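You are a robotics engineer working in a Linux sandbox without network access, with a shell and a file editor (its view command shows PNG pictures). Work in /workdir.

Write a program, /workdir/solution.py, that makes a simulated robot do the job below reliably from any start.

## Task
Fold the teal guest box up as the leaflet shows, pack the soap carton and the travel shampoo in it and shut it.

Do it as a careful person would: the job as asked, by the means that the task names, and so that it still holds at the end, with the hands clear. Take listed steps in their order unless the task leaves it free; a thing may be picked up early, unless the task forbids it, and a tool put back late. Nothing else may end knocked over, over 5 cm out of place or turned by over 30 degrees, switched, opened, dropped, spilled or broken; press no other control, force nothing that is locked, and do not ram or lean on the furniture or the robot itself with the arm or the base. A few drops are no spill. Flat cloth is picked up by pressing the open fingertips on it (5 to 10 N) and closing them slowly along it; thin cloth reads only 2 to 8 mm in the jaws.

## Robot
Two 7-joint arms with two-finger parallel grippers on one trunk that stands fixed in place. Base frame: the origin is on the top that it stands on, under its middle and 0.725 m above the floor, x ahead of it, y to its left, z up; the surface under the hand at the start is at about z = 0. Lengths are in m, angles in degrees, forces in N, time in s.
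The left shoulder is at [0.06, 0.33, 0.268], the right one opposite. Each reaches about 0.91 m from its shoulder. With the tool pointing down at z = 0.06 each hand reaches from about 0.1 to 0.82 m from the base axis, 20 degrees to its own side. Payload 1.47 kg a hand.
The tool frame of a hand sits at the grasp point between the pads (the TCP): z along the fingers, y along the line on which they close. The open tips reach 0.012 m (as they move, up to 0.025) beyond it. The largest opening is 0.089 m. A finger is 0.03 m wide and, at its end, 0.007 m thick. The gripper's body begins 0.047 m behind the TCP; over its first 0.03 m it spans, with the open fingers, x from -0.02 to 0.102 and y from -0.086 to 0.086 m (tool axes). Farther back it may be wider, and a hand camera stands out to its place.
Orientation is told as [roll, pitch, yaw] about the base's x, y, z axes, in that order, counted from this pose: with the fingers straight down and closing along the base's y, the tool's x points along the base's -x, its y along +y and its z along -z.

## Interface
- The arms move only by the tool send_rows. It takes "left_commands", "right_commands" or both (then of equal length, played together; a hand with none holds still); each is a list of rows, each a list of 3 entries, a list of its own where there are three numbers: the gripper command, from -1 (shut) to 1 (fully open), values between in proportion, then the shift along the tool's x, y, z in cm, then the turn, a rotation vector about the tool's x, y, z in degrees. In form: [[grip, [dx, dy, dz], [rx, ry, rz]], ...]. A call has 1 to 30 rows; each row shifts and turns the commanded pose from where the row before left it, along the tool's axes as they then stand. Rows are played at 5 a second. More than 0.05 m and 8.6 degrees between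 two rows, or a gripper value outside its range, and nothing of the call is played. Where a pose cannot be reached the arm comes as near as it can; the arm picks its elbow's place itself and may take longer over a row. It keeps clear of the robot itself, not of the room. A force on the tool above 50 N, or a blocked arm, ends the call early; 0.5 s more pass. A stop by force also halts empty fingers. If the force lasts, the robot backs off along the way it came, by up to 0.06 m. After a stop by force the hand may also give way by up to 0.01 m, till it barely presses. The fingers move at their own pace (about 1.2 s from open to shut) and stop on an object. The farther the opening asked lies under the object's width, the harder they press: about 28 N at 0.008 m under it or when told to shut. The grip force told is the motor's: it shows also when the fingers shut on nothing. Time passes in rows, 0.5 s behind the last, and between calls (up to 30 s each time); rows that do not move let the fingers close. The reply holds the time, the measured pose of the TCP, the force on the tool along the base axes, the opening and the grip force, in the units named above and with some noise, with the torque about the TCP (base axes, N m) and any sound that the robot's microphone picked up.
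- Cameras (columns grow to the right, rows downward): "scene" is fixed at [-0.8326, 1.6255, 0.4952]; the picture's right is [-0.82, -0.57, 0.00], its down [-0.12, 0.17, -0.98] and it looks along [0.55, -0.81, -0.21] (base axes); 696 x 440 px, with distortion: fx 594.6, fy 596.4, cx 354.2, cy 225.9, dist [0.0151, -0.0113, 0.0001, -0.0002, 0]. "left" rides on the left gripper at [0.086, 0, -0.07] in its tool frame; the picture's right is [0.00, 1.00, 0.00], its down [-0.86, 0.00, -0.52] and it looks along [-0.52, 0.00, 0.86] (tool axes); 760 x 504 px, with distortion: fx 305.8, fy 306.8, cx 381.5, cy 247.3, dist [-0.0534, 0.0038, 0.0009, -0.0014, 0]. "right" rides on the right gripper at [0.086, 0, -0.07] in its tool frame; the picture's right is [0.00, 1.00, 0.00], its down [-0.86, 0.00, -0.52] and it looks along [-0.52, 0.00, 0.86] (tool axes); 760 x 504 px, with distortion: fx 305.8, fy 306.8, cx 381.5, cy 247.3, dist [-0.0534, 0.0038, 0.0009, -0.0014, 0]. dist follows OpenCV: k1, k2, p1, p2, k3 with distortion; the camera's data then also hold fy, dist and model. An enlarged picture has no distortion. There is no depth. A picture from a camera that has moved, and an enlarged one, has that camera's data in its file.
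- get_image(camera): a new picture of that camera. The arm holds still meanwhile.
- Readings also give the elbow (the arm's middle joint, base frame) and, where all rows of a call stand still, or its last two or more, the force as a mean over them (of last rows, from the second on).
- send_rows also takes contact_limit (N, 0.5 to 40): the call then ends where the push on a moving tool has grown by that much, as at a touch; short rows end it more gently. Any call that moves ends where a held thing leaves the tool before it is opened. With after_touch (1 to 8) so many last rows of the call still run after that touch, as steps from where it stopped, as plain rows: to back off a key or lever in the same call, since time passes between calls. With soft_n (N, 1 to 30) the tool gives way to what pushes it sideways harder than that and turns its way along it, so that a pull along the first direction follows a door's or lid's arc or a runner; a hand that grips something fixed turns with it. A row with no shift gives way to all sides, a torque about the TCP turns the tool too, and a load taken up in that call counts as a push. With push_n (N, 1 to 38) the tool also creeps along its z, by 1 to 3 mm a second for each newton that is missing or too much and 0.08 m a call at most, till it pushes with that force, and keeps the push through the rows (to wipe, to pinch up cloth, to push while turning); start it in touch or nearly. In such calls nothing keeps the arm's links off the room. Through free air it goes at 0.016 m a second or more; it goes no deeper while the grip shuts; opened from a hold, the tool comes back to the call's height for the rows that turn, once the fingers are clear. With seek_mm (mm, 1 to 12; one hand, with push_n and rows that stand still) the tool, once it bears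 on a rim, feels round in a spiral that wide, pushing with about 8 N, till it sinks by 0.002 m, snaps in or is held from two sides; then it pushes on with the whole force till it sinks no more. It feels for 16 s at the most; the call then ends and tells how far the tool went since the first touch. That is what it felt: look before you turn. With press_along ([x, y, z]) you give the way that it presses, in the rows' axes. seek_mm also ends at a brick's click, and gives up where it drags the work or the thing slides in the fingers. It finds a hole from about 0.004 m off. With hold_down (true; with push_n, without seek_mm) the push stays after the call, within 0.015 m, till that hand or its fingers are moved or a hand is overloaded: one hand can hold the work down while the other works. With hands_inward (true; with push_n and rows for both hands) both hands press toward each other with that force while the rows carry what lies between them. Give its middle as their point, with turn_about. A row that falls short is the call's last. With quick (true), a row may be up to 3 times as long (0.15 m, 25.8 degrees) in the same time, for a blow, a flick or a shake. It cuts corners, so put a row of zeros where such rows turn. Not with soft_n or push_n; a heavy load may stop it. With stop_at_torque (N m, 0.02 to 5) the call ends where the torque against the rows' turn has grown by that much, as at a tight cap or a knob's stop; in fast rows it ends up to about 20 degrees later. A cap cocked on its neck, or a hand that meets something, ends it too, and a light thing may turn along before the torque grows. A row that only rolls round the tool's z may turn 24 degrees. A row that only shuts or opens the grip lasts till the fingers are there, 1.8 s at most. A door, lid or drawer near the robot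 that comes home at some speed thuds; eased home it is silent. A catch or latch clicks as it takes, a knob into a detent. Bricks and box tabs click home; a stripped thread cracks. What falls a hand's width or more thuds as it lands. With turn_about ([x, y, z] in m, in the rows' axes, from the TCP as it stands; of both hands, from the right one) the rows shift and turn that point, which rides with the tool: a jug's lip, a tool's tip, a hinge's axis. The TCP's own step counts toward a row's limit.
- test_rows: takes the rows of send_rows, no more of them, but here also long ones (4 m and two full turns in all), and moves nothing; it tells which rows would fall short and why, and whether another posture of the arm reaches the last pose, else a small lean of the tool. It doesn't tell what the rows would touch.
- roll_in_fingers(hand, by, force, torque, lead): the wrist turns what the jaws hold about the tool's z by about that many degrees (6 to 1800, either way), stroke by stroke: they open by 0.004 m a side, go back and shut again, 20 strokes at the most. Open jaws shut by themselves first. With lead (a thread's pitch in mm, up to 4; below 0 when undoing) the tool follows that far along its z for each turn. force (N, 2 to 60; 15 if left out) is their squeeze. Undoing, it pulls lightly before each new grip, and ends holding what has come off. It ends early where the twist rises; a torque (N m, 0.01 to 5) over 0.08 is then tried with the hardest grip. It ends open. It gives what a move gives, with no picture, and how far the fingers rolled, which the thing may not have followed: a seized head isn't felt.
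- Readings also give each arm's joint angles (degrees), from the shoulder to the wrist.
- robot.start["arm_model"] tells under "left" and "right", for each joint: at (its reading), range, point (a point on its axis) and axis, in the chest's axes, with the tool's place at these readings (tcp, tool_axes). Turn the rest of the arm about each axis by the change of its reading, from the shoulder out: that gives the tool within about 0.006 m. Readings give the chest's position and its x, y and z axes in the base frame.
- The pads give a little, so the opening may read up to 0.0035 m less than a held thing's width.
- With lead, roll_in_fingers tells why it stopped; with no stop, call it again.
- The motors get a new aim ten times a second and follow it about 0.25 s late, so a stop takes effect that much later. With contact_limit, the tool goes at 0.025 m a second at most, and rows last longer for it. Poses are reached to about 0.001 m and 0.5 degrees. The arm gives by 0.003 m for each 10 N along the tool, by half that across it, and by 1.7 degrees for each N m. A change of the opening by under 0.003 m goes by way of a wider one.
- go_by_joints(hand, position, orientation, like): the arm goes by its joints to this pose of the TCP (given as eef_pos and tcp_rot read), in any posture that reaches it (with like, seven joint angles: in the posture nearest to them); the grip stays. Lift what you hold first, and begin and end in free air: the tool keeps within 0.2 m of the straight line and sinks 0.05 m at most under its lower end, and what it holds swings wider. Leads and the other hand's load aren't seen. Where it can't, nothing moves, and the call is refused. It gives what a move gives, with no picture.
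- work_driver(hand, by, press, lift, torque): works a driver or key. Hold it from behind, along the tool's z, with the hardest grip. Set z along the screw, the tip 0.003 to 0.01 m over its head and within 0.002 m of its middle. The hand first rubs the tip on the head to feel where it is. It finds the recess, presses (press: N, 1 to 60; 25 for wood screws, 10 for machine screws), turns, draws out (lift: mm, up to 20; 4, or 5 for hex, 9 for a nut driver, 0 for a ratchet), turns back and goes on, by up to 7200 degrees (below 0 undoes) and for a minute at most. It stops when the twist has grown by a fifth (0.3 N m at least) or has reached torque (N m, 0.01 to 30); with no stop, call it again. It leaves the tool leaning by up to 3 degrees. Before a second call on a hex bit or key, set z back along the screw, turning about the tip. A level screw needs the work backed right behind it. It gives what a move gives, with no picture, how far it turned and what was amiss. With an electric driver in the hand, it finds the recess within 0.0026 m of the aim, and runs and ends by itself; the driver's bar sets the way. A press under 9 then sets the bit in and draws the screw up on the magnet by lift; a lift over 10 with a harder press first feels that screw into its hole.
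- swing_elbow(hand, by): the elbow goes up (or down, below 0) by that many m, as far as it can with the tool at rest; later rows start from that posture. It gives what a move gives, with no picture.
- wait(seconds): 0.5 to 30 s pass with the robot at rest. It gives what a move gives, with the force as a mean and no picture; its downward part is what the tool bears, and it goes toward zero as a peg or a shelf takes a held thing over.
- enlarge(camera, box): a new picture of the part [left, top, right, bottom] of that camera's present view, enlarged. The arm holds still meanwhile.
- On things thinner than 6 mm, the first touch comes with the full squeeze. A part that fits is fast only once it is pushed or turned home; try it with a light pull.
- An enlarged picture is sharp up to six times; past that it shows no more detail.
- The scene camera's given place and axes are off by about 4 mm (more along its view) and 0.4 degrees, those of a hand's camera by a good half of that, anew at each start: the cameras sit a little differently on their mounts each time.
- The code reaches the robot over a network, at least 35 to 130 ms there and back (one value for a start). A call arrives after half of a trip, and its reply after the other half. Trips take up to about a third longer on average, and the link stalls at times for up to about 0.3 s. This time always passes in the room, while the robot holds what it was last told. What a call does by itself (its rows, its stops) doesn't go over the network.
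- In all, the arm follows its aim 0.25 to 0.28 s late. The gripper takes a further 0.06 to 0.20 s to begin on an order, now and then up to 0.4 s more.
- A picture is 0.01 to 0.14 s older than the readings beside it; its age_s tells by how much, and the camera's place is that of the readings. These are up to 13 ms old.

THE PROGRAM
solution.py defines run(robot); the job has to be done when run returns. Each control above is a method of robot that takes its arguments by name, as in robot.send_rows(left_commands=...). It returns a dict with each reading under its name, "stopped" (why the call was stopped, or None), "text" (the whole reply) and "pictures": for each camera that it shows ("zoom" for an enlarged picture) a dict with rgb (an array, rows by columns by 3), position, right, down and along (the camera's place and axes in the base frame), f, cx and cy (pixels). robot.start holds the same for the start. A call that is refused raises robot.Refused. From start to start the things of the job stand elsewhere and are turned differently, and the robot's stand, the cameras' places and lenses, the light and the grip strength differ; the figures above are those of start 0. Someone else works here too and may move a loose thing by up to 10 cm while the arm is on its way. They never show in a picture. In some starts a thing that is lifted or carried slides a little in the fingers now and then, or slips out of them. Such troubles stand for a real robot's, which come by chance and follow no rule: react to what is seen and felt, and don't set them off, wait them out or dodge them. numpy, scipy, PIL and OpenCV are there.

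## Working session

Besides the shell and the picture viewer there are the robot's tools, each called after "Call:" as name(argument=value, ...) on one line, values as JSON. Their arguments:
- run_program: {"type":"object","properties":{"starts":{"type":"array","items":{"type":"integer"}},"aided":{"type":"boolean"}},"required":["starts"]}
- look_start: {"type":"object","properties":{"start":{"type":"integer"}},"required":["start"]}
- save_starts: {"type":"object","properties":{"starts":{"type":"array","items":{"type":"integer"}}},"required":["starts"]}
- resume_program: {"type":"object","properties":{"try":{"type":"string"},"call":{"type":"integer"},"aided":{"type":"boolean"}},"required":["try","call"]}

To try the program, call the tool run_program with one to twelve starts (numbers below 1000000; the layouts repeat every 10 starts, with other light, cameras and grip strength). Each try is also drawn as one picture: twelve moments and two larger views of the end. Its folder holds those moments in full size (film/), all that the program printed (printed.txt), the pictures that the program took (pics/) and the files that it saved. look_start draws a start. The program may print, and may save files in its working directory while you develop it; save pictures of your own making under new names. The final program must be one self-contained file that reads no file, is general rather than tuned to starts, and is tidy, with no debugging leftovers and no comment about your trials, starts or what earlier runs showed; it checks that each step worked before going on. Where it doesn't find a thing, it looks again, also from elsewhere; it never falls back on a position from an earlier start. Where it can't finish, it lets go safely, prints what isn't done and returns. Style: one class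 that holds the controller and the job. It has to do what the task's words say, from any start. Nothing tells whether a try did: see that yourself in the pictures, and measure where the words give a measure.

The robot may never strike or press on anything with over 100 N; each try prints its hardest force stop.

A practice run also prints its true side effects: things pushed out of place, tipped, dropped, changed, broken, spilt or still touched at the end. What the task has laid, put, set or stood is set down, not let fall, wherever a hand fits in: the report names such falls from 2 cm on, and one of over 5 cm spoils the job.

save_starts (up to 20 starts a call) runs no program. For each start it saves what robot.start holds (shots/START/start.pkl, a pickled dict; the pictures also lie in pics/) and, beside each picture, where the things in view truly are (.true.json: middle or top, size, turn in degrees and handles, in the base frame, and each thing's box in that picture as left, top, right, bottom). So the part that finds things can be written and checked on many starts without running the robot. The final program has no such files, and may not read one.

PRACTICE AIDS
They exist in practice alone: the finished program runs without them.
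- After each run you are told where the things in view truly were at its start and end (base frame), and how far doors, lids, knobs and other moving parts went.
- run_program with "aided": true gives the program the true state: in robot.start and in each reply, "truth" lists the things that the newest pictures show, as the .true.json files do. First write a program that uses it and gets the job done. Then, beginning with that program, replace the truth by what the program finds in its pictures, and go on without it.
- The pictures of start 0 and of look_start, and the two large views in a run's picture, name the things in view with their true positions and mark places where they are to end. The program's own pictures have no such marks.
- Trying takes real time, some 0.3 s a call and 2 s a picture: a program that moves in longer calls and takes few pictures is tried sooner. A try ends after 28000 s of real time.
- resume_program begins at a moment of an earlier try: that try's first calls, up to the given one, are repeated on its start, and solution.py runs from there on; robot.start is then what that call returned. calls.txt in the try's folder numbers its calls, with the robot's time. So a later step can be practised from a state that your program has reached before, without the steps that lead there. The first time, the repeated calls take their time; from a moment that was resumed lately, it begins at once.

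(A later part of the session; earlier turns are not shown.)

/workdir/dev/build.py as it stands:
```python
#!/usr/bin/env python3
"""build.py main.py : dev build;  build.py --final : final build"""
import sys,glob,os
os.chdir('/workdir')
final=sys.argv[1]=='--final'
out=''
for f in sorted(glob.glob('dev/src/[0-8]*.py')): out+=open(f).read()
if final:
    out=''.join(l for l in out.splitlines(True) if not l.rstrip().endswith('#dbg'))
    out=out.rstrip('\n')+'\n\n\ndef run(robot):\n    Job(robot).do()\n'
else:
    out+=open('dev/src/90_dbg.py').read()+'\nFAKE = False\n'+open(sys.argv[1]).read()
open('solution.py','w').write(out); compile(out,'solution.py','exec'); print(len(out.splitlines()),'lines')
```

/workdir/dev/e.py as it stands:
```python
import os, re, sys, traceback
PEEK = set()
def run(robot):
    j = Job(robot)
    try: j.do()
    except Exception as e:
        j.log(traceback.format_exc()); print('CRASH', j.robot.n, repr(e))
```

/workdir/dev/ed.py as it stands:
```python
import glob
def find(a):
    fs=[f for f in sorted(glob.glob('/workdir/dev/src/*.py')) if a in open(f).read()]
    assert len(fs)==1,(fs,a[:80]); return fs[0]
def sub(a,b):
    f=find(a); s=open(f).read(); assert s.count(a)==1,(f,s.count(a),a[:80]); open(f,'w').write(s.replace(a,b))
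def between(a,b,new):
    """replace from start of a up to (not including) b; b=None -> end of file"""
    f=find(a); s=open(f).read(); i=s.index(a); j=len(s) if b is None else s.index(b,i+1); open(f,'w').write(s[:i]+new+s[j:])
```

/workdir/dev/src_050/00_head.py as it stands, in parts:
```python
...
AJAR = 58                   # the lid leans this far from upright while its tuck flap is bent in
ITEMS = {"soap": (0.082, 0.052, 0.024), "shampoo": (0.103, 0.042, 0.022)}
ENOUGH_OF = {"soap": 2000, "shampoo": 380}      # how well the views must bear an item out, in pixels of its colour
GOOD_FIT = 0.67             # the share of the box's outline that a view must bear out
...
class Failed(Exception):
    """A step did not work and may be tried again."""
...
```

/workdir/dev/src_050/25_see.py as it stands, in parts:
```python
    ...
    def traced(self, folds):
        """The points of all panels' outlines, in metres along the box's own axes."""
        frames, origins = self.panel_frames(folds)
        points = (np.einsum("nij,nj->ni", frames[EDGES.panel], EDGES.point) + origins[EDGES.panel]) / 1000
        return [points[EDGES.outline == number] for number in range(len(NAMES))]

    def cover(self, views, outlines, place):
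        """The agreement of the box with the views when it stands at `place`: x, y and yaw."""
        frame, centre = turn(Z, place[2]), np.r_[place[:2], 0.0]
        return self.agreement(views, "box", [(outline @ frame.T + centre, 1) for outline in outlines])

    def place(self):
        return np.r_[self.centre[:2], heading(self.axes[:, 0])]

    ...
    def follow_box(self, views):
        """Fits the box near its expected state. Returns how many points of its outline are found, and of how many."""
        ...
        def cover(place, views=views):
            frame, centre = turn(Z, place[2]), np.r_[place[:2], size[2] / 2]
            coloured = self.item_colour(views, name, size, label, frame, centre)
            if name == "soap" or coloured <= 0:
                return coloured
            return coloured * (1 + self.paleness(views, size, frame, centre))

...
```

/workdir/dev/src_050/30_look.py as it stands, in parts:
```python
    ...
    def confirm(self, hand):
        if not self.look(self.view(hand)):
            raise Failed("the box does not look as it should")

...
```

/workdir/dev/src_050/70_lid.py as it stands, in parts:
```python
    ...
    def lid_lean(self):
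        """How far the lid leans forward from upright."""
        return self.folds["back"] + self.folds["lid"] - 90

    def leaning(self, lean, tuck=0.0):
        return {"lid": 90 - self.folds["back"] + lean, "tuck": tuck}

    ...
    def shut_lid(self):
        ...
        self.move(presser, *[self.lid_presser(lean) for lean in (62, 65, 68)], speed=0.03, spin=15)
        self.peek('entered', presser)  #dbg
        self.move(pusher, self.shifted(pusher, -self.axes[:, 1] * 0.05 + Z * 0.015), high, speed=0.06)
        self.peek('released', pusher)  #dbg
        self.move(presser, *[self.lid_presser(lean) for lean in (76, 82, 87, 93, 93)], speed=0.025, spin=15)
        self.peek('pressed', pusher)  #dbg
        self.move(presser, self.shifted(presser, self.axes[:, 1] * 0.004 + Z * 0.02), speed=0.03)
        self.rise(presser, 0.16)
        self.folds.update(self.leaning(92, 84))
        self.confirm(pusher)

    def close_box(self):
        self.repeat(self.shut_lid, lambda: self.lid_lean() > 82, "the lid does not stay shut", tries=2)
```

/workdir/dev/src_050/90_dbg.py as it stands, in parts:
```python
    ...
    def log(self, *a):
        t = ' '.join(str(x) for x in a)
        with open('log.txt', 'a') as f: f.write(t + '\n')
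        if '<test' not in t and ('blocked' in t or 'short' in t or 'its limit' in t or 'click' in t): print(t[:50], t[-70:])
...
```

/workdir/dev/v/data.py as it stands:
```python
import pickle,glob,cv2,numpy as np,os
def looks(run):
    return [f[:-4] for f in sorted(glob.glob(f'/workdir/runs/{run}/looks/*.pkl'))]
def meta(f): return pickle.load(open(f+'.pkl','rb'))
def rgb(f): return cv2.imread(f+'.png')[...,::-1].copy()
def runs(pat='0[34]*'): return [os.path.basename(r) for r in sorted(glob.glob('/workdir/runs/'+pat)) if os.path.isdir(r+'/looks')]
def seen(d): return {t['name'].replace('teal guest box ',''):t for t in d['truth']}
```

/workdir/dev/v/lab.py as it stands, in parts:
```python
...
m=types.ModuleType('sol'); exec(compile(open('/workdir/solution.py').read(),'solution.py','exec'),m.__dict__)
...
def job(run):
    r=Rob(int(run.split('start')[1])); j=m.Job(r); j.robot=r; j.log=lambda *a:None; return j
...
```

```bash
cd /workdir/dev; python3 - <<'EOF'
from ed import *
sub('''        self.folds.update(self.leaning(92, 84))
        self.confirm(pusher)

''','''        self.check_lid(pusher)

    def check_lid(self, hand):
        """From the front, a lid that rests on the contents looks much like a shut one: the better fit counts."""
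        view, fits = self.view(hand), []
        for lean, tuck in (SHUT, PROPPED):
            self.folds = {**self.folds, **self.leaning(lean, tuck)}
            self.last_seen = dict(self.folds)
            found, looked_for = self.follow_box([view])
            fits.append((found / max(looked_for, 30), self.centre, self.axes, self.folds))
        self.log('   <lid', [round(fit[0], 2) for fit in fits])  #dbg
        share, self.centre, self.axes, self.folds = max(fits, key=lambda fit: fit[0])
        self.last_seen = dict(self.folds)
        if share < GOOD_FIT:
            raise Failed("the box does not look shut")

''')
sub('''ITEMS = {"soap"''','''SHUT, PROPPED = (92, 84), (73, 98)      # the lid's lean and the tuck flap's angle: home, or with a wing on the contents
ITEMS = {"soap"''')
EOF
cd ..; python3 dev/build.py dev/e.py; cat > dev/v/lid.py <<'EOF'
import sys,os; sys.path[:0]=['/workdir/dev/v']
from lab import *
from multiprocessing import Pool
def one(r):
    o=[]
    for f in looks(r):
        d=meta(f)
        if d['tag'] not in ('shut_lid','check_lid') or d['folds']['lid']+d['folds']['back']-90<85 or 'mounts' not in d: continue
        j=job(r); v=view(j,f,d); res=[]
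        j.mounts=d['mounts']; j.centre=d['centre']; j.axes=d['axes']; j.folds=dict(d['folds']); j.locked=d['locked']; j.view=lambda h:v; j.log=lambda *a:res.append(a[1])
        try: j.check_lid('x')
        except m.Failed: res.append('FAILED')
        T=seen(d) if d.get('truth') else {}
        o.append((r,T.get('lid',{}).get('now'),round(j.lid_lean()),*res, j.cover([v],j.traced({**j.folds,**j.leaning(92,84)}),j.place())-j.cover([v],j.traced({**j.folds,**j.leaning(73,98)}),j.place())))
    return o
for x in sum(Pool(2).map(one,runs('04*')+runs('050*')),[]): print(*x,sep=' | ')
EOF
python3 dev/v/lid.py | sed 's/np.float64//g' | cut -c1-70
```

```text
2088 lines
041_start100 | 95.4 | 92 | [(0.96), (0.83)] | 54.0089111328125
041_start102 | 93.8 | 92 | [(0.95), (0.84)] | 59.7857666015625
041_start104 | 93.9 | 92 | [(0.96), (0.82)] | 57.611328125
041_start105 | 94.2 | 92 | [(0.96), (0.86)] | 62.14453125
041_start106 | 94.2 | 92 | [(0.96), (0.88)] | 55.5496826171875
041_start107 | 94.1 | 92 | [(0.95), (0.85)] | 52.3216552734375
041_start127 | 94.0 | 92 | [(0.98), (0.85)] | 63.9423828125
043_start200 | 94.4 | 92 | [(0.96), (0.86)] | 52.6988525390625
043_start201 | 94.1 | 92 | [(0.97), (0.86)] | 63.1885986328125
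043_start202 | 97.4 | 93 | [(0.96), (0.86)] | 51.5831298828125
043_start203 | 94.7 | 93 | [(0.98), (0.86)] | 59.525146484375
043_start204 | 93.3 | 92 | [(0.98), (0.86)] | 58.2635498046875
043_start205 | 93.9 | 92 | [(0.96), (0.85)] | 65.654052734375
043_start206 | 95.7 | 92 | [(0.96), (0.83)] | 51.5250244140625
043_start207 | 97.8 | 92 | [(0.96), (0.86)] | 48.1820068359375
043_start208 | 94.1 | 93 | [(0.94), (0.88)] | 57.1922607421875
043_start211 | 94.8 | 92 | [(0.95), (0.86)] | 56.0816650390625
044_start301 | 94.8 | 93 | [(0.97), (0.87)] | 58.05810546875
044_start302 | 94.3 | 92 | [(0.96), (0.88)] | 57.51025390625
044_start306 | 94.4 | 93 | [(0.95), (0.86)] | 59.51416015625
044_start309 | 96.2 | 93 | [(0.95), (0.85)] | 54.1318359375
044_start319 | 95.7 | 93 | [(0.96), (0.85)] | 60.128662109375
044_start329 | 97.9 | 93 | [(0.96), (0.85)] | 54.2791748046875
046_start400 | 95.5 | 93 | [(0.98), (0.86)] | 57.5400390625
046_start403 | 93.3 | 92 | [(0.98), (0.86)] | 56.2432861328125
046_start405 | 94.7 | 92 | [(0.97), (0.87)] | 56.57177734375
046_start407 | 93.5 | 92 | [(0.94), (0.88)] | 51.9339599609375
046_start408 | 96.4 | 93 | [(0.96), (0.9)] | 45.3563232421875
046_start415 | 96.2 | 93 | [(0.95), (0.86)] | 53.554443359375
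046_start417 | 96.3 | 93 | [(0.95), (0.87)] | 58.0030517578125
046_start425 | 97.1 | 92 | [(0.96), (0.88)] | 51.4737548828125
046_start427 | 94.2 | 92 | [(0.97), (0.88)] | 54.7972412109375
046_start437 | 94.6 | 93 | [(0.97), (0.87)] | 56.0732421875
048_start500 | 95.6 | 93 | [(0.96), (0.87)] | 52.56494140625
048_start501 | 94.1 | 93 | [(0.97), (0.87)] | 59.912109375
048_start502 | 94.2 | 92 | [(0.96), (0.87)] | 53.771484375
048_start503 | 94.2 | 93 | [(0.96), (0.9)] | 59.6102294921875
048_start504 | 94.0 | 93 | [(0.98), (0.88)] | 58.5762939453125
048_start505 | 94.4 | 93 | [(0.95), (0.86)] | 59.875732421875
048_start506 | 94.7 | 93 | [(0.98), (0.86)] | 57.3162841796875
048_start507 | 94.7 | 93 | [(0.98), (0.86)] | 54.540283203125
048_start508 | 94.3 | 92 | [(0.96), (0.86)] | 59.4703369140625
048_start509 | 96.8 | 93 | [(0.96), (0.83)] | 52.3668212890625
048_start511 | 96.7 | 92 | [(0.98), (0.88)] | 54.3956298828125
048_start514 | 94.8 | 92 | [(0.98), (0.88)] | 52.2054443359375
049_start600 | 94.4 | 92 | [(0.98), (0.88)] | 58.390625
049_start601 | 94.3 | 93 | [(0.96), (0.88)] | 57.3958740234375
049_start602 | 94.4 | 93 | [(0.96), (0.86)] | 57.4451904296875
049_start603 | 93.8 | 93 | [(0.98), (0.88)] | 57.962646484375
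049_start605 | 94.4 | 93 | [(0.96), (0.82)] | 58.830078125
049_start606 | 94.3 | 93 | [(0.96), (0.86)] | 59.476318359375
049_start607 | 96.8 | 93 | [(0.98), (0.87)] | 56.149169921875
049_start608 | 94.5 | 93 | [(0.96), (0.86)] | 57.92724609375
049_start609 | 97.7 | 92 | [(0.95), (0.85)] | 50.265380859375
049_start614 | 94.0 | 92 | [(0.98), (0.84)] | 54.6993408203125
049_start615 | 94.0 | 92 | [(0.96), (0.85)] | 60.89306640625
050_start700 | 94.4 | 92 | [(0.94), (0.87)] | 54.037109375
050_start701 | 94.1 | 92 | [(0.96), (0.85)] | 47.5164794921875
050_start702 | 94.4 | 93 | [(0.96), (0.86)] | 58.7861328125
050_start703 | 94.4 | 92 | [(0.96), (0.88)] | 56.831787109375
050_start704 | 94.5 | 93 | [(0.95), (0.88)] | 59.29736328125
050_start705 | 94.0 | 92 | [(0.97), (0.85)] | 56.93310546875
050_start706 | 75.2 | 72 | [(0.81), (0.94)] | -33.0291748046875
050_start707 | 97.8 | 93 | [(0.98), (0.88)] | 50.748779296875
050_start708 | 94.1 | 93 | [(0.96), (0.85)] | 59.762451171875
050_start710 | 74.7 | 72 | [(0.73), (0.96)] | -44.43701171875
050_start710 | 74.4 | 72 | [(0.76), (0.96)] | -36.33642578125
050_start714 | 95.4 | 93 | [(0.98), (0.88)] | 58.853759765625
```

```bash
cd /workdir/dev; python3 - <<'EOF'
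from ed import *
between('''            fits.append((found / max(looked_for, 30)''','''    def close_box''','''            fits.append((self.cover([view], self.traced(self.folds), self.place()), found >= max(18, GOOD_FIT * looked_for),
                         self.centre, self.axes, self.folds))
        self.log('   <lid', [round(fit[0]) for fit in fits])  #dbg
        _, borne_out, self.centre, self.axes, self.folds = max(fits, key=lambda fit: fit[0])
        self.last_seen = dict(self.folds)
        if not borne_out:
            raise Failed("the box does not look shut")

''')
EOF
cd ..; python3 dev/build.py dev/e.py; python3 dev/v/lid.py | sed 's/np.float64//g' | awk -F'|' '{gsub(/[][,]/,"",$4); split($4,a," "); print $1,$2,$3,a[1]-a[2],$5}' | sort -k4 -n | awk 'NR<7||/FAILED/{print} END{print NR, $0}'; sed -n 1,400p dev/src/40_flat.py
```

```text
2089 lines
050_start710   74.7   72  -32  -44.43701171875
050_start706   75.2   72  -20  -33.0291748046875
050_start710   74.4   72  -17  -36.33642578125
050_start704   94.5   93  46  59.29736328125
046_start408   96.4   93  47  45.3563232421875
050_start701   94.1   92  47  47.5164794921875
68 043_start200   94.4   92  111  52.6988525390625
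    # ------------------------------------------------------------------ creasing the flat blank

    def drag(self, shift):
        """One stroke with open fingertips pressed on the blank, which follows them only part of the way."""
        spots, plans = self.flat_spots(), []
        for share in (1.0, 0.7, 0.4):
            stroke = share * unit(shift) * min(np.linalg.norm(shift) / DRAG_FOLLOWS, 0.17)
            for hand in HANDS:
                axes = tool(SIDE[hand] * Y + X)
                stays_on = np.all([self.on_flat_card(spots + slip * stroke + across * axes[:, 1])
                                   for slip in (0, 1 - DRAG_FOLLOWS) for across in (-0.04, 0.04)], axis=0)
                ease = np.minimum(self.ease(hand, spots), self.ease(hand, spots + stroke))
                off_middle = np.linalg.norm(spots - self.at(0, 50), axis=1)
                merit = np.minimum(ease, 0.01) + 0.02 * share - 0.03 * off_middle + stays_on
                plans.append((merit.max(), hand, Pose(spots[merit.argmax()] + Z * 0.01, axes, OPEN), stroke))
        _, hand, start, stroke = max(plans, key=lambda plan: plan[0])
        self.make_room(hand, start.tip, start.tip + stroke)
        self.travel(hand, lifted(start, 0.09), 0.08, then=[start, start._replace(tip=start.tip + stroke)])
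        self.check_box(hand)
        self.move(hand, start)
        self.touch_down(hand)
        self.move(hand, self.shifted(hand, -Z * 0.005), self.shifted(hand, stroke - Z * 0.005), speed=0.025)
        self.centre = self.centre + DRAG_FOLLOWS * stroke
        self.rise(hand, 0.1)
        self.confirm(hand)

    def levering_hand(self, name):
        """The hand towards which a flap points; if it points straight ahead, the one that has more room."""
        return "left" if (self.axes @ BLANK[name].out)[1] > -0.07 * self.roomy_side else "right"

    def crease(self, name):
        """A point under the crease of a flap that lies on the table, the way out, and the flap's length."""
        panel = BLANK[name]
        out = self.axes @ panel.out
        beside_notch = -20 * SIDE[self.levering_hand(name)] * (name == "front")
        return (self.at(panel.crease[0] + beside_notch, panel.crease[1]), out,
                np.max((panel.outline - panel.crease) @ panel.out) / 1000)

    def levering_spots(self, name):
        """The hand that levers a flap up, where it starts, and the spots in line where the other may hold."""
        crease, out, length = self.crease(name)
        behind = [0.205] if kind(name) == "inner" else [0.15, 0.11, 0.07]
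        return self.levering_hand(name), crease + out * (length + FINGER / 2 + 0.006), crease - np.outer(behind, out)

    def first_handle(self):
        """The flap that is easiest to raise as a handle, and the shift of the blank that this needs, if any."""
        steps = np.arange(-0.4, 0.401, 0.01)
        shifts = np.array([(x, y, 0.0) for x in steps for y in steps])
        lengths, plans = np.linalg.norm(shifts, axis=1), []
        front = self.centre[0] + (self.corners() @ self.axes.T)[:, 0].max()
        for name in ("front", ("back ear", 1), ("back ear", -1)):
            if name == "front" and abs(wrap(heading(self.axes[:, 0]) - 90)) > 75:
                continue
            hand, start, held = self.levering_spots(name)
            ease = np.minimum.reduce([self.ease(hand, start + shifts), self.ease(hand, self.crease(name)[0] + shifts),
                                      self.ease(OTHER[hand], held[-1] + shifts),
                                      max(FRONT_LIMIT, front) - front - shifts[:, 0] + 0.01])
            merit = np.minimum(ease, 0.02) - 0.06 * lengths + 0.02 * (name == "front")
            near_enough = ease[lengths.argmin()] > min(ease[merit.argmax()] - 0.015, -0.003)
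            plans.append((merit.max(), name, None if near_enough else shifts[merit.argmax()]))
        return max(plans, key=lambda plan: plan[0])[1:]

    def holding_spot(self, name):
        hand, _, held = self.levering_spots(name)
        held = held[self.on_flat_card(held)]
        return held[np.minimum(self.ease(OTHER[hand], held), 0.0).argmax()]

    def pin_for(self, name):
        holder, spot = OTHER[self.levering_hand(name)], self.holding_spot(name)
        if self.holder != holder or np.linalg.norm(self.aim[holder].tip - spot) > 0.01:
            self.hold_down(holder, spot, tool(X if kind(name) == "inner" else SIDE[holder] * Y))

    def pusher_poses(self, name, places):
        """The pushing hand with its fingertips' inner edge at each (reach from the crease, height)."""
        crease, out, _ = self.crease(name)
        hand, start, _ = self.levering_spots(name)
        along = np.cross(Z, out)
        away = along * np.sign(np.dot(along, start - self.shoulder(hand)))
        upright = turn(np.cross(Z, away), np.clip(-400 * self.ease(hand, start), 0, 12)) @ tool(out)
        holder, poses = np.dot(crease - self.holding_spot(name), out), []
        for reach, height in places:
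            most = 28 if reach >= 0 else min(28, max(0, heading([-reach, height]) - 4))
            axes = turn(along, np.clip((0.13 - holder - reach - FINGER / 2) / 0.0017, 0, most)) @ upright
            poses.append(Pose(crease + out * reach + Z * height + axes[:, 0] * FINGER / 2, axes, 0.0))
        return poses

    def pushing_path(self, name, angle):
        """Where the pusher starts, and its way under a lifted flap and over with it to `angle`."""
        length = self.crease(name)[2]
        radius, half = length - 0.02, CARD / 2000
        angles = np.linspace(90, angle, 2 + int((angle - 90) / 10))
        poses = self.pusher_poses(name, [(length + 0.006, 0.006), (length * cosd(35), 0.012),
                                         (length * cosd(62), length * sind(62) - 0.009)]
                                  + [(radius * cosd(a) + half * sind(a), radius * sind(a) + half * (1 - cosd(a)))
                                     for a in angles])
        if name == "front":
            aside = SIDE[self.levering_hand(name)] * 0.098 * self.axes[:, 0]
            poses[4:] = [pose._replace(tip=pose.tip + aside) for pose in poses[4:]]
        return poses[0], poses[1:]

    def lever(self, hand, name):
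        """Presses the fingertips against a flat flap's cut edge and swings it up by friction."""
        _, out, length = self.crease(name)
        self.touch_down(hand, floor=-0.002, speed=0.008)
        if self.force(OTHER[hand])[2] < 6:
            self.press_on(OTHER[hand])
        if self.press_against(hand, -out, 0.022):
            radius = length - PRELOAD
            arc = self.pusher_poses(name, [(radius * cosd(a), radius * sind(a)) for a in np.r_[0:20:1.5, 20:65:3]])
            offset = self.aim[hand].tip - arc[0].tip
            self.play({hand: [pose._replace(tip=pose.tip + offset) for pose in arc[1:]]})
            self.move(hand, *self.pusher_poses(name, [(length * 0.8, length), (length + 0.01, length * 0.7)]), speed=0.1)
        self.rise(hand, 0.03)

    def fold_flap(self, name, angle):
        """Shut fingers lift a flap off the table, get under it and push it over; the other hand holds the blank."""
        hand, start, _ = self.levering_spots(name)
        length = self.crease(name)[2]
        outside, over = self.pushing_path(name, angle)
        self.make_room(hand, start)
        self.travel(hand, lifted(outside, 0.07), 0.07, then=[outside, *over])
        self.check_box(hand)
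        if self.levering_hand(name) != hand:
            raise Failed("the box is not where it was")
        outside, over = self.pushing_path(name, angle)
        self.pin_for(name)
        self.move(hand, outside)
        if self.folds[name] < 12:
            self.lever(hand, name)
            self.move(hand, outside, speed=0.1)
        if not self.move(hand, *over, over[-1], over[-1], speed=0.05):
            self.peek('pushed', OTHER[hand])  #dbg
            self.move(hand, *over[-2:1:-1], speed=0.08)
        self.move(hand, *self.pusher_poses(name, [(length * 0.8, length * 0.8)]), lifted(outside, 0.07), speed=0.12)
        self.true_up(hand)
        self.folds[name] = springs_back_to(name, angle)
        if name == "front":
            self.folds.update({("front ear", side): -30.0 for side in (1, -1)})
        self.confirm(hand)

    def stays_up(self, name):
        return self.folds[name] >= CREASES[kind(name)].least

    def crease_once(self, name, fold):
        """Creases a flap with `fold(name, angle)`; if it then rests a little too low, the next try goes farther."""
        fold(name, self.crease_angles[name])
        lacking = CREASES[kind(name)].least - self.folds[name]
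        if 0 < lacking < 20:
            self.crease_angles[name] = min(self.crease_angles[name] + (lacking + 4) / SPRING, 179)

    def crease_till_it_stays(self, name, fold, x):
        """Creases a flap, with the blank's middle at `x`, till it rests high enough."""
        def step():
            if self.stands_at(x):
                self.crease_once(name, fold)
            else:
                self.carry("front", x)

        self.repeat(step, lambda: self.stays_up(name), f"the {kind(name)} flap does not stay up", tries=9)

    def pinch(self, hand, pose, then=(), gap=0.05):
        """Comes down along the fingers over a standing flap and shuts on it."""
        above = Pose(pose.tip - pose.axes[:, 2] * 0.06, pose.axes, gap)
        self.travel(hand, above, max(0.08, above.tip[2]), then=[pose, *then])
        self.check_box(hand)
        self.move(hand, pose._replace(gap=gap), speed=0.1)
        self.grip_card(hand)

    def grip_card(self, hand):
        self.set_gap(hand, 0.0)
        if self.width(hand) < 0.0008:
            raise Failed("the fingers missed the card")
        if self.force(hand)[2] > 3:
            self.move(hand, self.shifted(hand, min(self.force(hand)[2] * 0.0003, 0.005) * Z))

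    def let_go(self, hand, gap=0.035, flap=None):
        """Opens and draws back. An upright `flap` is first led back towards its resting angle."""
        if flap:
            self.move(hand, self.swung(self.aim[hand], flap, self.resting_lean(flap)), spin=25)
        self.set_gap(hand, gap)
        self.move(hand, self.shifted(hand, -self.aim[hand].axes[:, 2] * 0.06), speed=0.12)

    def resting_lean(self, name):
        return np.clip(self.folds[name] - 90, -25, 0)

    def carried_poses(self, grasp, centre, yaw):
        """The hand's poses that slide the blank to a new place, keeping it behind the table's front."""
        corners, swing = self.corners(), wrap(yaw - heading(self.axes[:, 0]))
        tip, axes = self.axes.T @ (grasp.tip - self.centre), self.axes.T @ grasp.axes
        options = []
        for by in (swing, swing - 360 * np.sign(swing)):
            end = centre + turn(Z, yaw) @ tip
            poses = []
            for share in np.linspace(0, 1, 3 + int(abs(by) / 10))[1:]:
                frame = turn(Z, yaw - by * (1 - share))
                middle = (1 - share) * self.at(0, 70) + share * (centre + turn(Z, yaw) @ Y * 0.07)
                place = middle + frame @ (tip - Y * 0.07)
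                place[0] -= max(0.0, place[0] + ((corners - tip) @ frame.T)[:, 0].max() - FRONT_LIMIT) * (share < 1)
                poses.append(Pose(place + Z * 0.001, frame @ axes, 0.0))
            options.append(poses[:-1] + [poses[-1]._replace(tip=end + Z * 0.001)])
        return options

    def handle_grasps(self, name):
        if name == "front":
            places, along = [self.at(u, -HALF_V, 29) for u in (-55, 0, 55)], self.axes[:, 0]
        else:
            places, along = [self.at(name[1] * 88.5, 85, 25)], self.axes[:, 1]
        return [(hand, Pose(place, tool(camera), 0.0)) for hand in HANDS for place in places for camera in (along, -along)]

    def carry(self, name, x):
        """Takes a raised flap in the fingers and slides the blank by it to `x`, the lid towards the robot."""
        centre, plans = np.array([x, self.work_y, 0.0]), []
        for hand in HANDS:
            self.rise(hand, 0.08)
        for hand, grasp in self.handle_grasps(name):
            for poses in self.carried_poses(grasp, centre, 90):
                poses = [self.swung(grasp, name, self.resting_lean(name)), grasp] + poses
                merit = self.ease(hand, [pose.tip for pose in poses]).min()
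                if merit > -0.05 and len(poses) < 26:
                    merit = min(merit, -self.best_posture(hand, poses)[0])
                else:
                    merit -= 1
                plans.append((min(merit, 0.01) - 0.0003 * len(poses), hand, poses))
        merit, hand, poses = max(plans, key=lambda plan: plan[0])
        self.log('   <carry', hand, merit, len(poses))  #dbg
        self.make_room(hand, *[pose.tip for pose in poses])
        self.pinch(hand, poses[0], poses[1:], gap=0.06)
        raised = self.aim[hand].tip[2] - poses[0].tip[2]
        self.move(hand, *[lifted(pose, raised) for pose in poses[1:]], lifted(poses[-1], raised - 0.001), speed=0.08, spin=25)
        self.set_frame(centre, 90)
        self.let_go(hand, 0.05, name if name == "front" else None)
        self.confirm(hand)

    def stands_at(self, x, within=0.012):
        return (np.linalg.norm(self.centre[:2] - [x, self.work_y]) < within
                and abs(wrap(heading(self.axes[:, 0]) - 90)) < 300 * within)

    def raise_a_handle(self):
        """One step towards a creased front wall: drag the blank, raise a flap, or turn the blank by one."""
        for ear in (("back ear", 1), ("back ear", -1)):
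            if self.folds[ear] > 40 and self.folds["front"] < 12 and not self.stands_at(FLAT_WORK, 0.025):
                return self.carry(ear, FLAT_WORK)
        name, shift = self.first_handle()
        if shift is not None and not self.stands_at(FLAT_WORK, 0.025):
            return self.drag(shift)
        if name == "front" or self.stands_at(FLAT_WORK, 0.025):
            return self.crease_once("front", self.fold_flap)
        self.fold_flap(name, 108)

    def crease_front_wall(self):
        self.repeat(self.raise_a_handle, lambda: self.stays_up("front"), "the front wall could not be raised", tries=16)

    def bring_to(self, x, within=0.012):
        self.repeat(lambda: self.carry("front", x), lambda: self.stands_at(x, within), "the box could not be slid into place")

    def front_grasp(self, side):
        return Pose(self.at(side * 60, -HALF_V, 29), tool(side * self.axes[:, 0]), 0.0)

    def sweep_front_ear(self, name, angle):
        """One hand holds the front wall upright while the other creases its ear right round against it."""
        side, poses = name[1], []
        hand, holder = HANDS[side < 0], HANDS[side > 0]
        upright, lean = self.front_grasp(-side), self.resting_lean("front")
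        self.make_room(holder, upright.tip)
        self.pinch(holder, self.swung(upright, "front", lean), [upright])
        self.move(holder, self.swung(self.aim[holder], "front", -lean), spin=25)
        for reached in np.linspace(min(self.folds[name], 70) - 15, angle, 16):
            along, normal = np.array([cosd(reached), sind(reached)]), np.array([sind(reached), -cosd(reached)])
            u, v = np.array([88.5, -HALF_V]) + 27 * along + stand_off(normal) * normal
            poses.append(Pose(self.at(side * u, v, 20), tool(side * self.axes[:, 0]), 0.0))
        back = [pose for pose in poses[-2::-1] if np.dot(pose.tip - self.at(side * 112, 0), side * self.axes[:, 0]) < 0]
        back.append(Pose(self.at(side * 128, -38, 20), poses[0].axes, 0.0))
        self.travel(hand, poses[0], 0.08, then=poses + back)
        self.move(hand, *poses[1:], speed=0.06)
        self.peek('swept', hand)  #dbg
        self.move(hand, *back, speed=0.06)
        self.rise(hand, 0.08)
        self.folds[name] = springs_back_to(name, angle)
        if self.folds["front ear", -side] > 60:
            self.move(holder, self.shifted(holder, X * (BOX_WORK - self.centre[0])), speed=0.06)
            self.centre = np.r_[BOX_WORK, self.centre[1:]]
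        self.let_go(holder, 0.04, "front")
        self.confirm(holder)

    def crease_front_ears(self):
        for side in (1, -1):
            self.crease_till_it_stays(("front ear", side), self.sweep_front_ear, FRONT_WORK)

    def inner_grasp(self, side, reach, outer, height, tilt=0.0, gap=0.0):
        """A pose along a standing inner wall, `height` above the point `reach` up the outer wall at the angle `outer`."""
        axes = turn(self.axes[:, 1], -side * tilt) @ tool(-self.axes[:, 1])
        foot = self.at(side * (HALF_U + reach * cosd(outer)), 0, CARD / 2 + reach * sind(outer))
        return Pose(foot - axes[:, 2] * height / 1000, axes, gap)

    def crease_rim(self, side):
        """Raises a side flap, clamps its inner wall and the narrow rim together, and bends them down at the rim."""
        hand, top, loose = HANDS[side < 0], 89, 0.008
        start = self.folds["outer", side] * (self.folds["outer", side] > 8)
        taking = [(63, start, 14, 0, OPEN), (63, start, 14, 0, 0.04), (63, start, 14)]
        raising = [(62.7, outer, np.interp(outer, [5, 60], [14, 10.5])) for outer in np.linspace(start + 5, top, 12)]
        clamping = [(62.7, top, 10.5, 0, loose)] * 2 + [(WALL, top, -4, 0, loose)] * 2 + [(WALL, top, -4)] * 4
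        bending = [(WALL, top + (5 - top) * share, 5.5 * share - 4, 15 * share) for share in np.linspace(0, 1, 13)]
        leaving = [(WALL, 14, 1.5, 7), (WALL, 24, 1.5)] + [(WALL, 24, 1.5, 0, 0.05)] * 2 + [(WALL, 24, 80, 0, 0.05)]
        taking, raising, clamping, bending, leaving = ([self.inner_grasp(side, *station) for station in stations]
                                                       for stations in (taking, raising, clamping, bending, leaving))
        taking[0] = taking[0]._replace(tip=taking[0].tip + side * self.axes[:, 0] * 0.012 * cosd(self.side_angle(side)))
        if self.locked:
            self.press_rim(self.locked[0])
        else:
            self.pin_for(("inner", side))
        self.travel(hand, taking[0], taking[0].tip[2] + 0.075, then=raising + bending)
        self.move(hand, *taking[1:], speed=0.05)
        self.grip_card(hand)
        self.move(hand, *raising, speed=0.04)
        self.peek('raised', hand)  #dbg
        if self.move(hand, *clamping, speed=0.03) or self.width(hand) > 0.005:
            self.set_gap(hand, 0.04)
            raise Failed("the fingers caught on the rim")
        self.peek('clamped', hand)  #dbg
        self.move(hand, *bending[1:], bending[-1], speed=0.03, spin=20)
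        self.peek('bent', hand)  #dbg
        self.move(hand, *leaving, speed=0.06)
        self.folds.update({("outer", side): 25.0, ("rim", side): 48.0, ("inner", side): 17.0})
        self.confirm(hand)

    def side_angle(self, side):
        """The inner wall's angle to the table."""
        return sum(self.folds[part, side] for part in ("outer", "rim", "inner"))

    def crease_rim_till_it_stays(self, side):
        self.repeat(lambda: self.crease_rim(side), lambda: self.folds["outer", side] > 15 and self.side_angle(side) > 74,
                    "a side wall's rim could not be creased")

    def crease_side_flaps(self):
        for side in (1, -1):
            for flap in ("back ear", "inner"):
                self.crease_till_it_stays((flap, side), self.fold_flap, BOX_WORK)
            self.crease_rim_till_it_stays(side)
```

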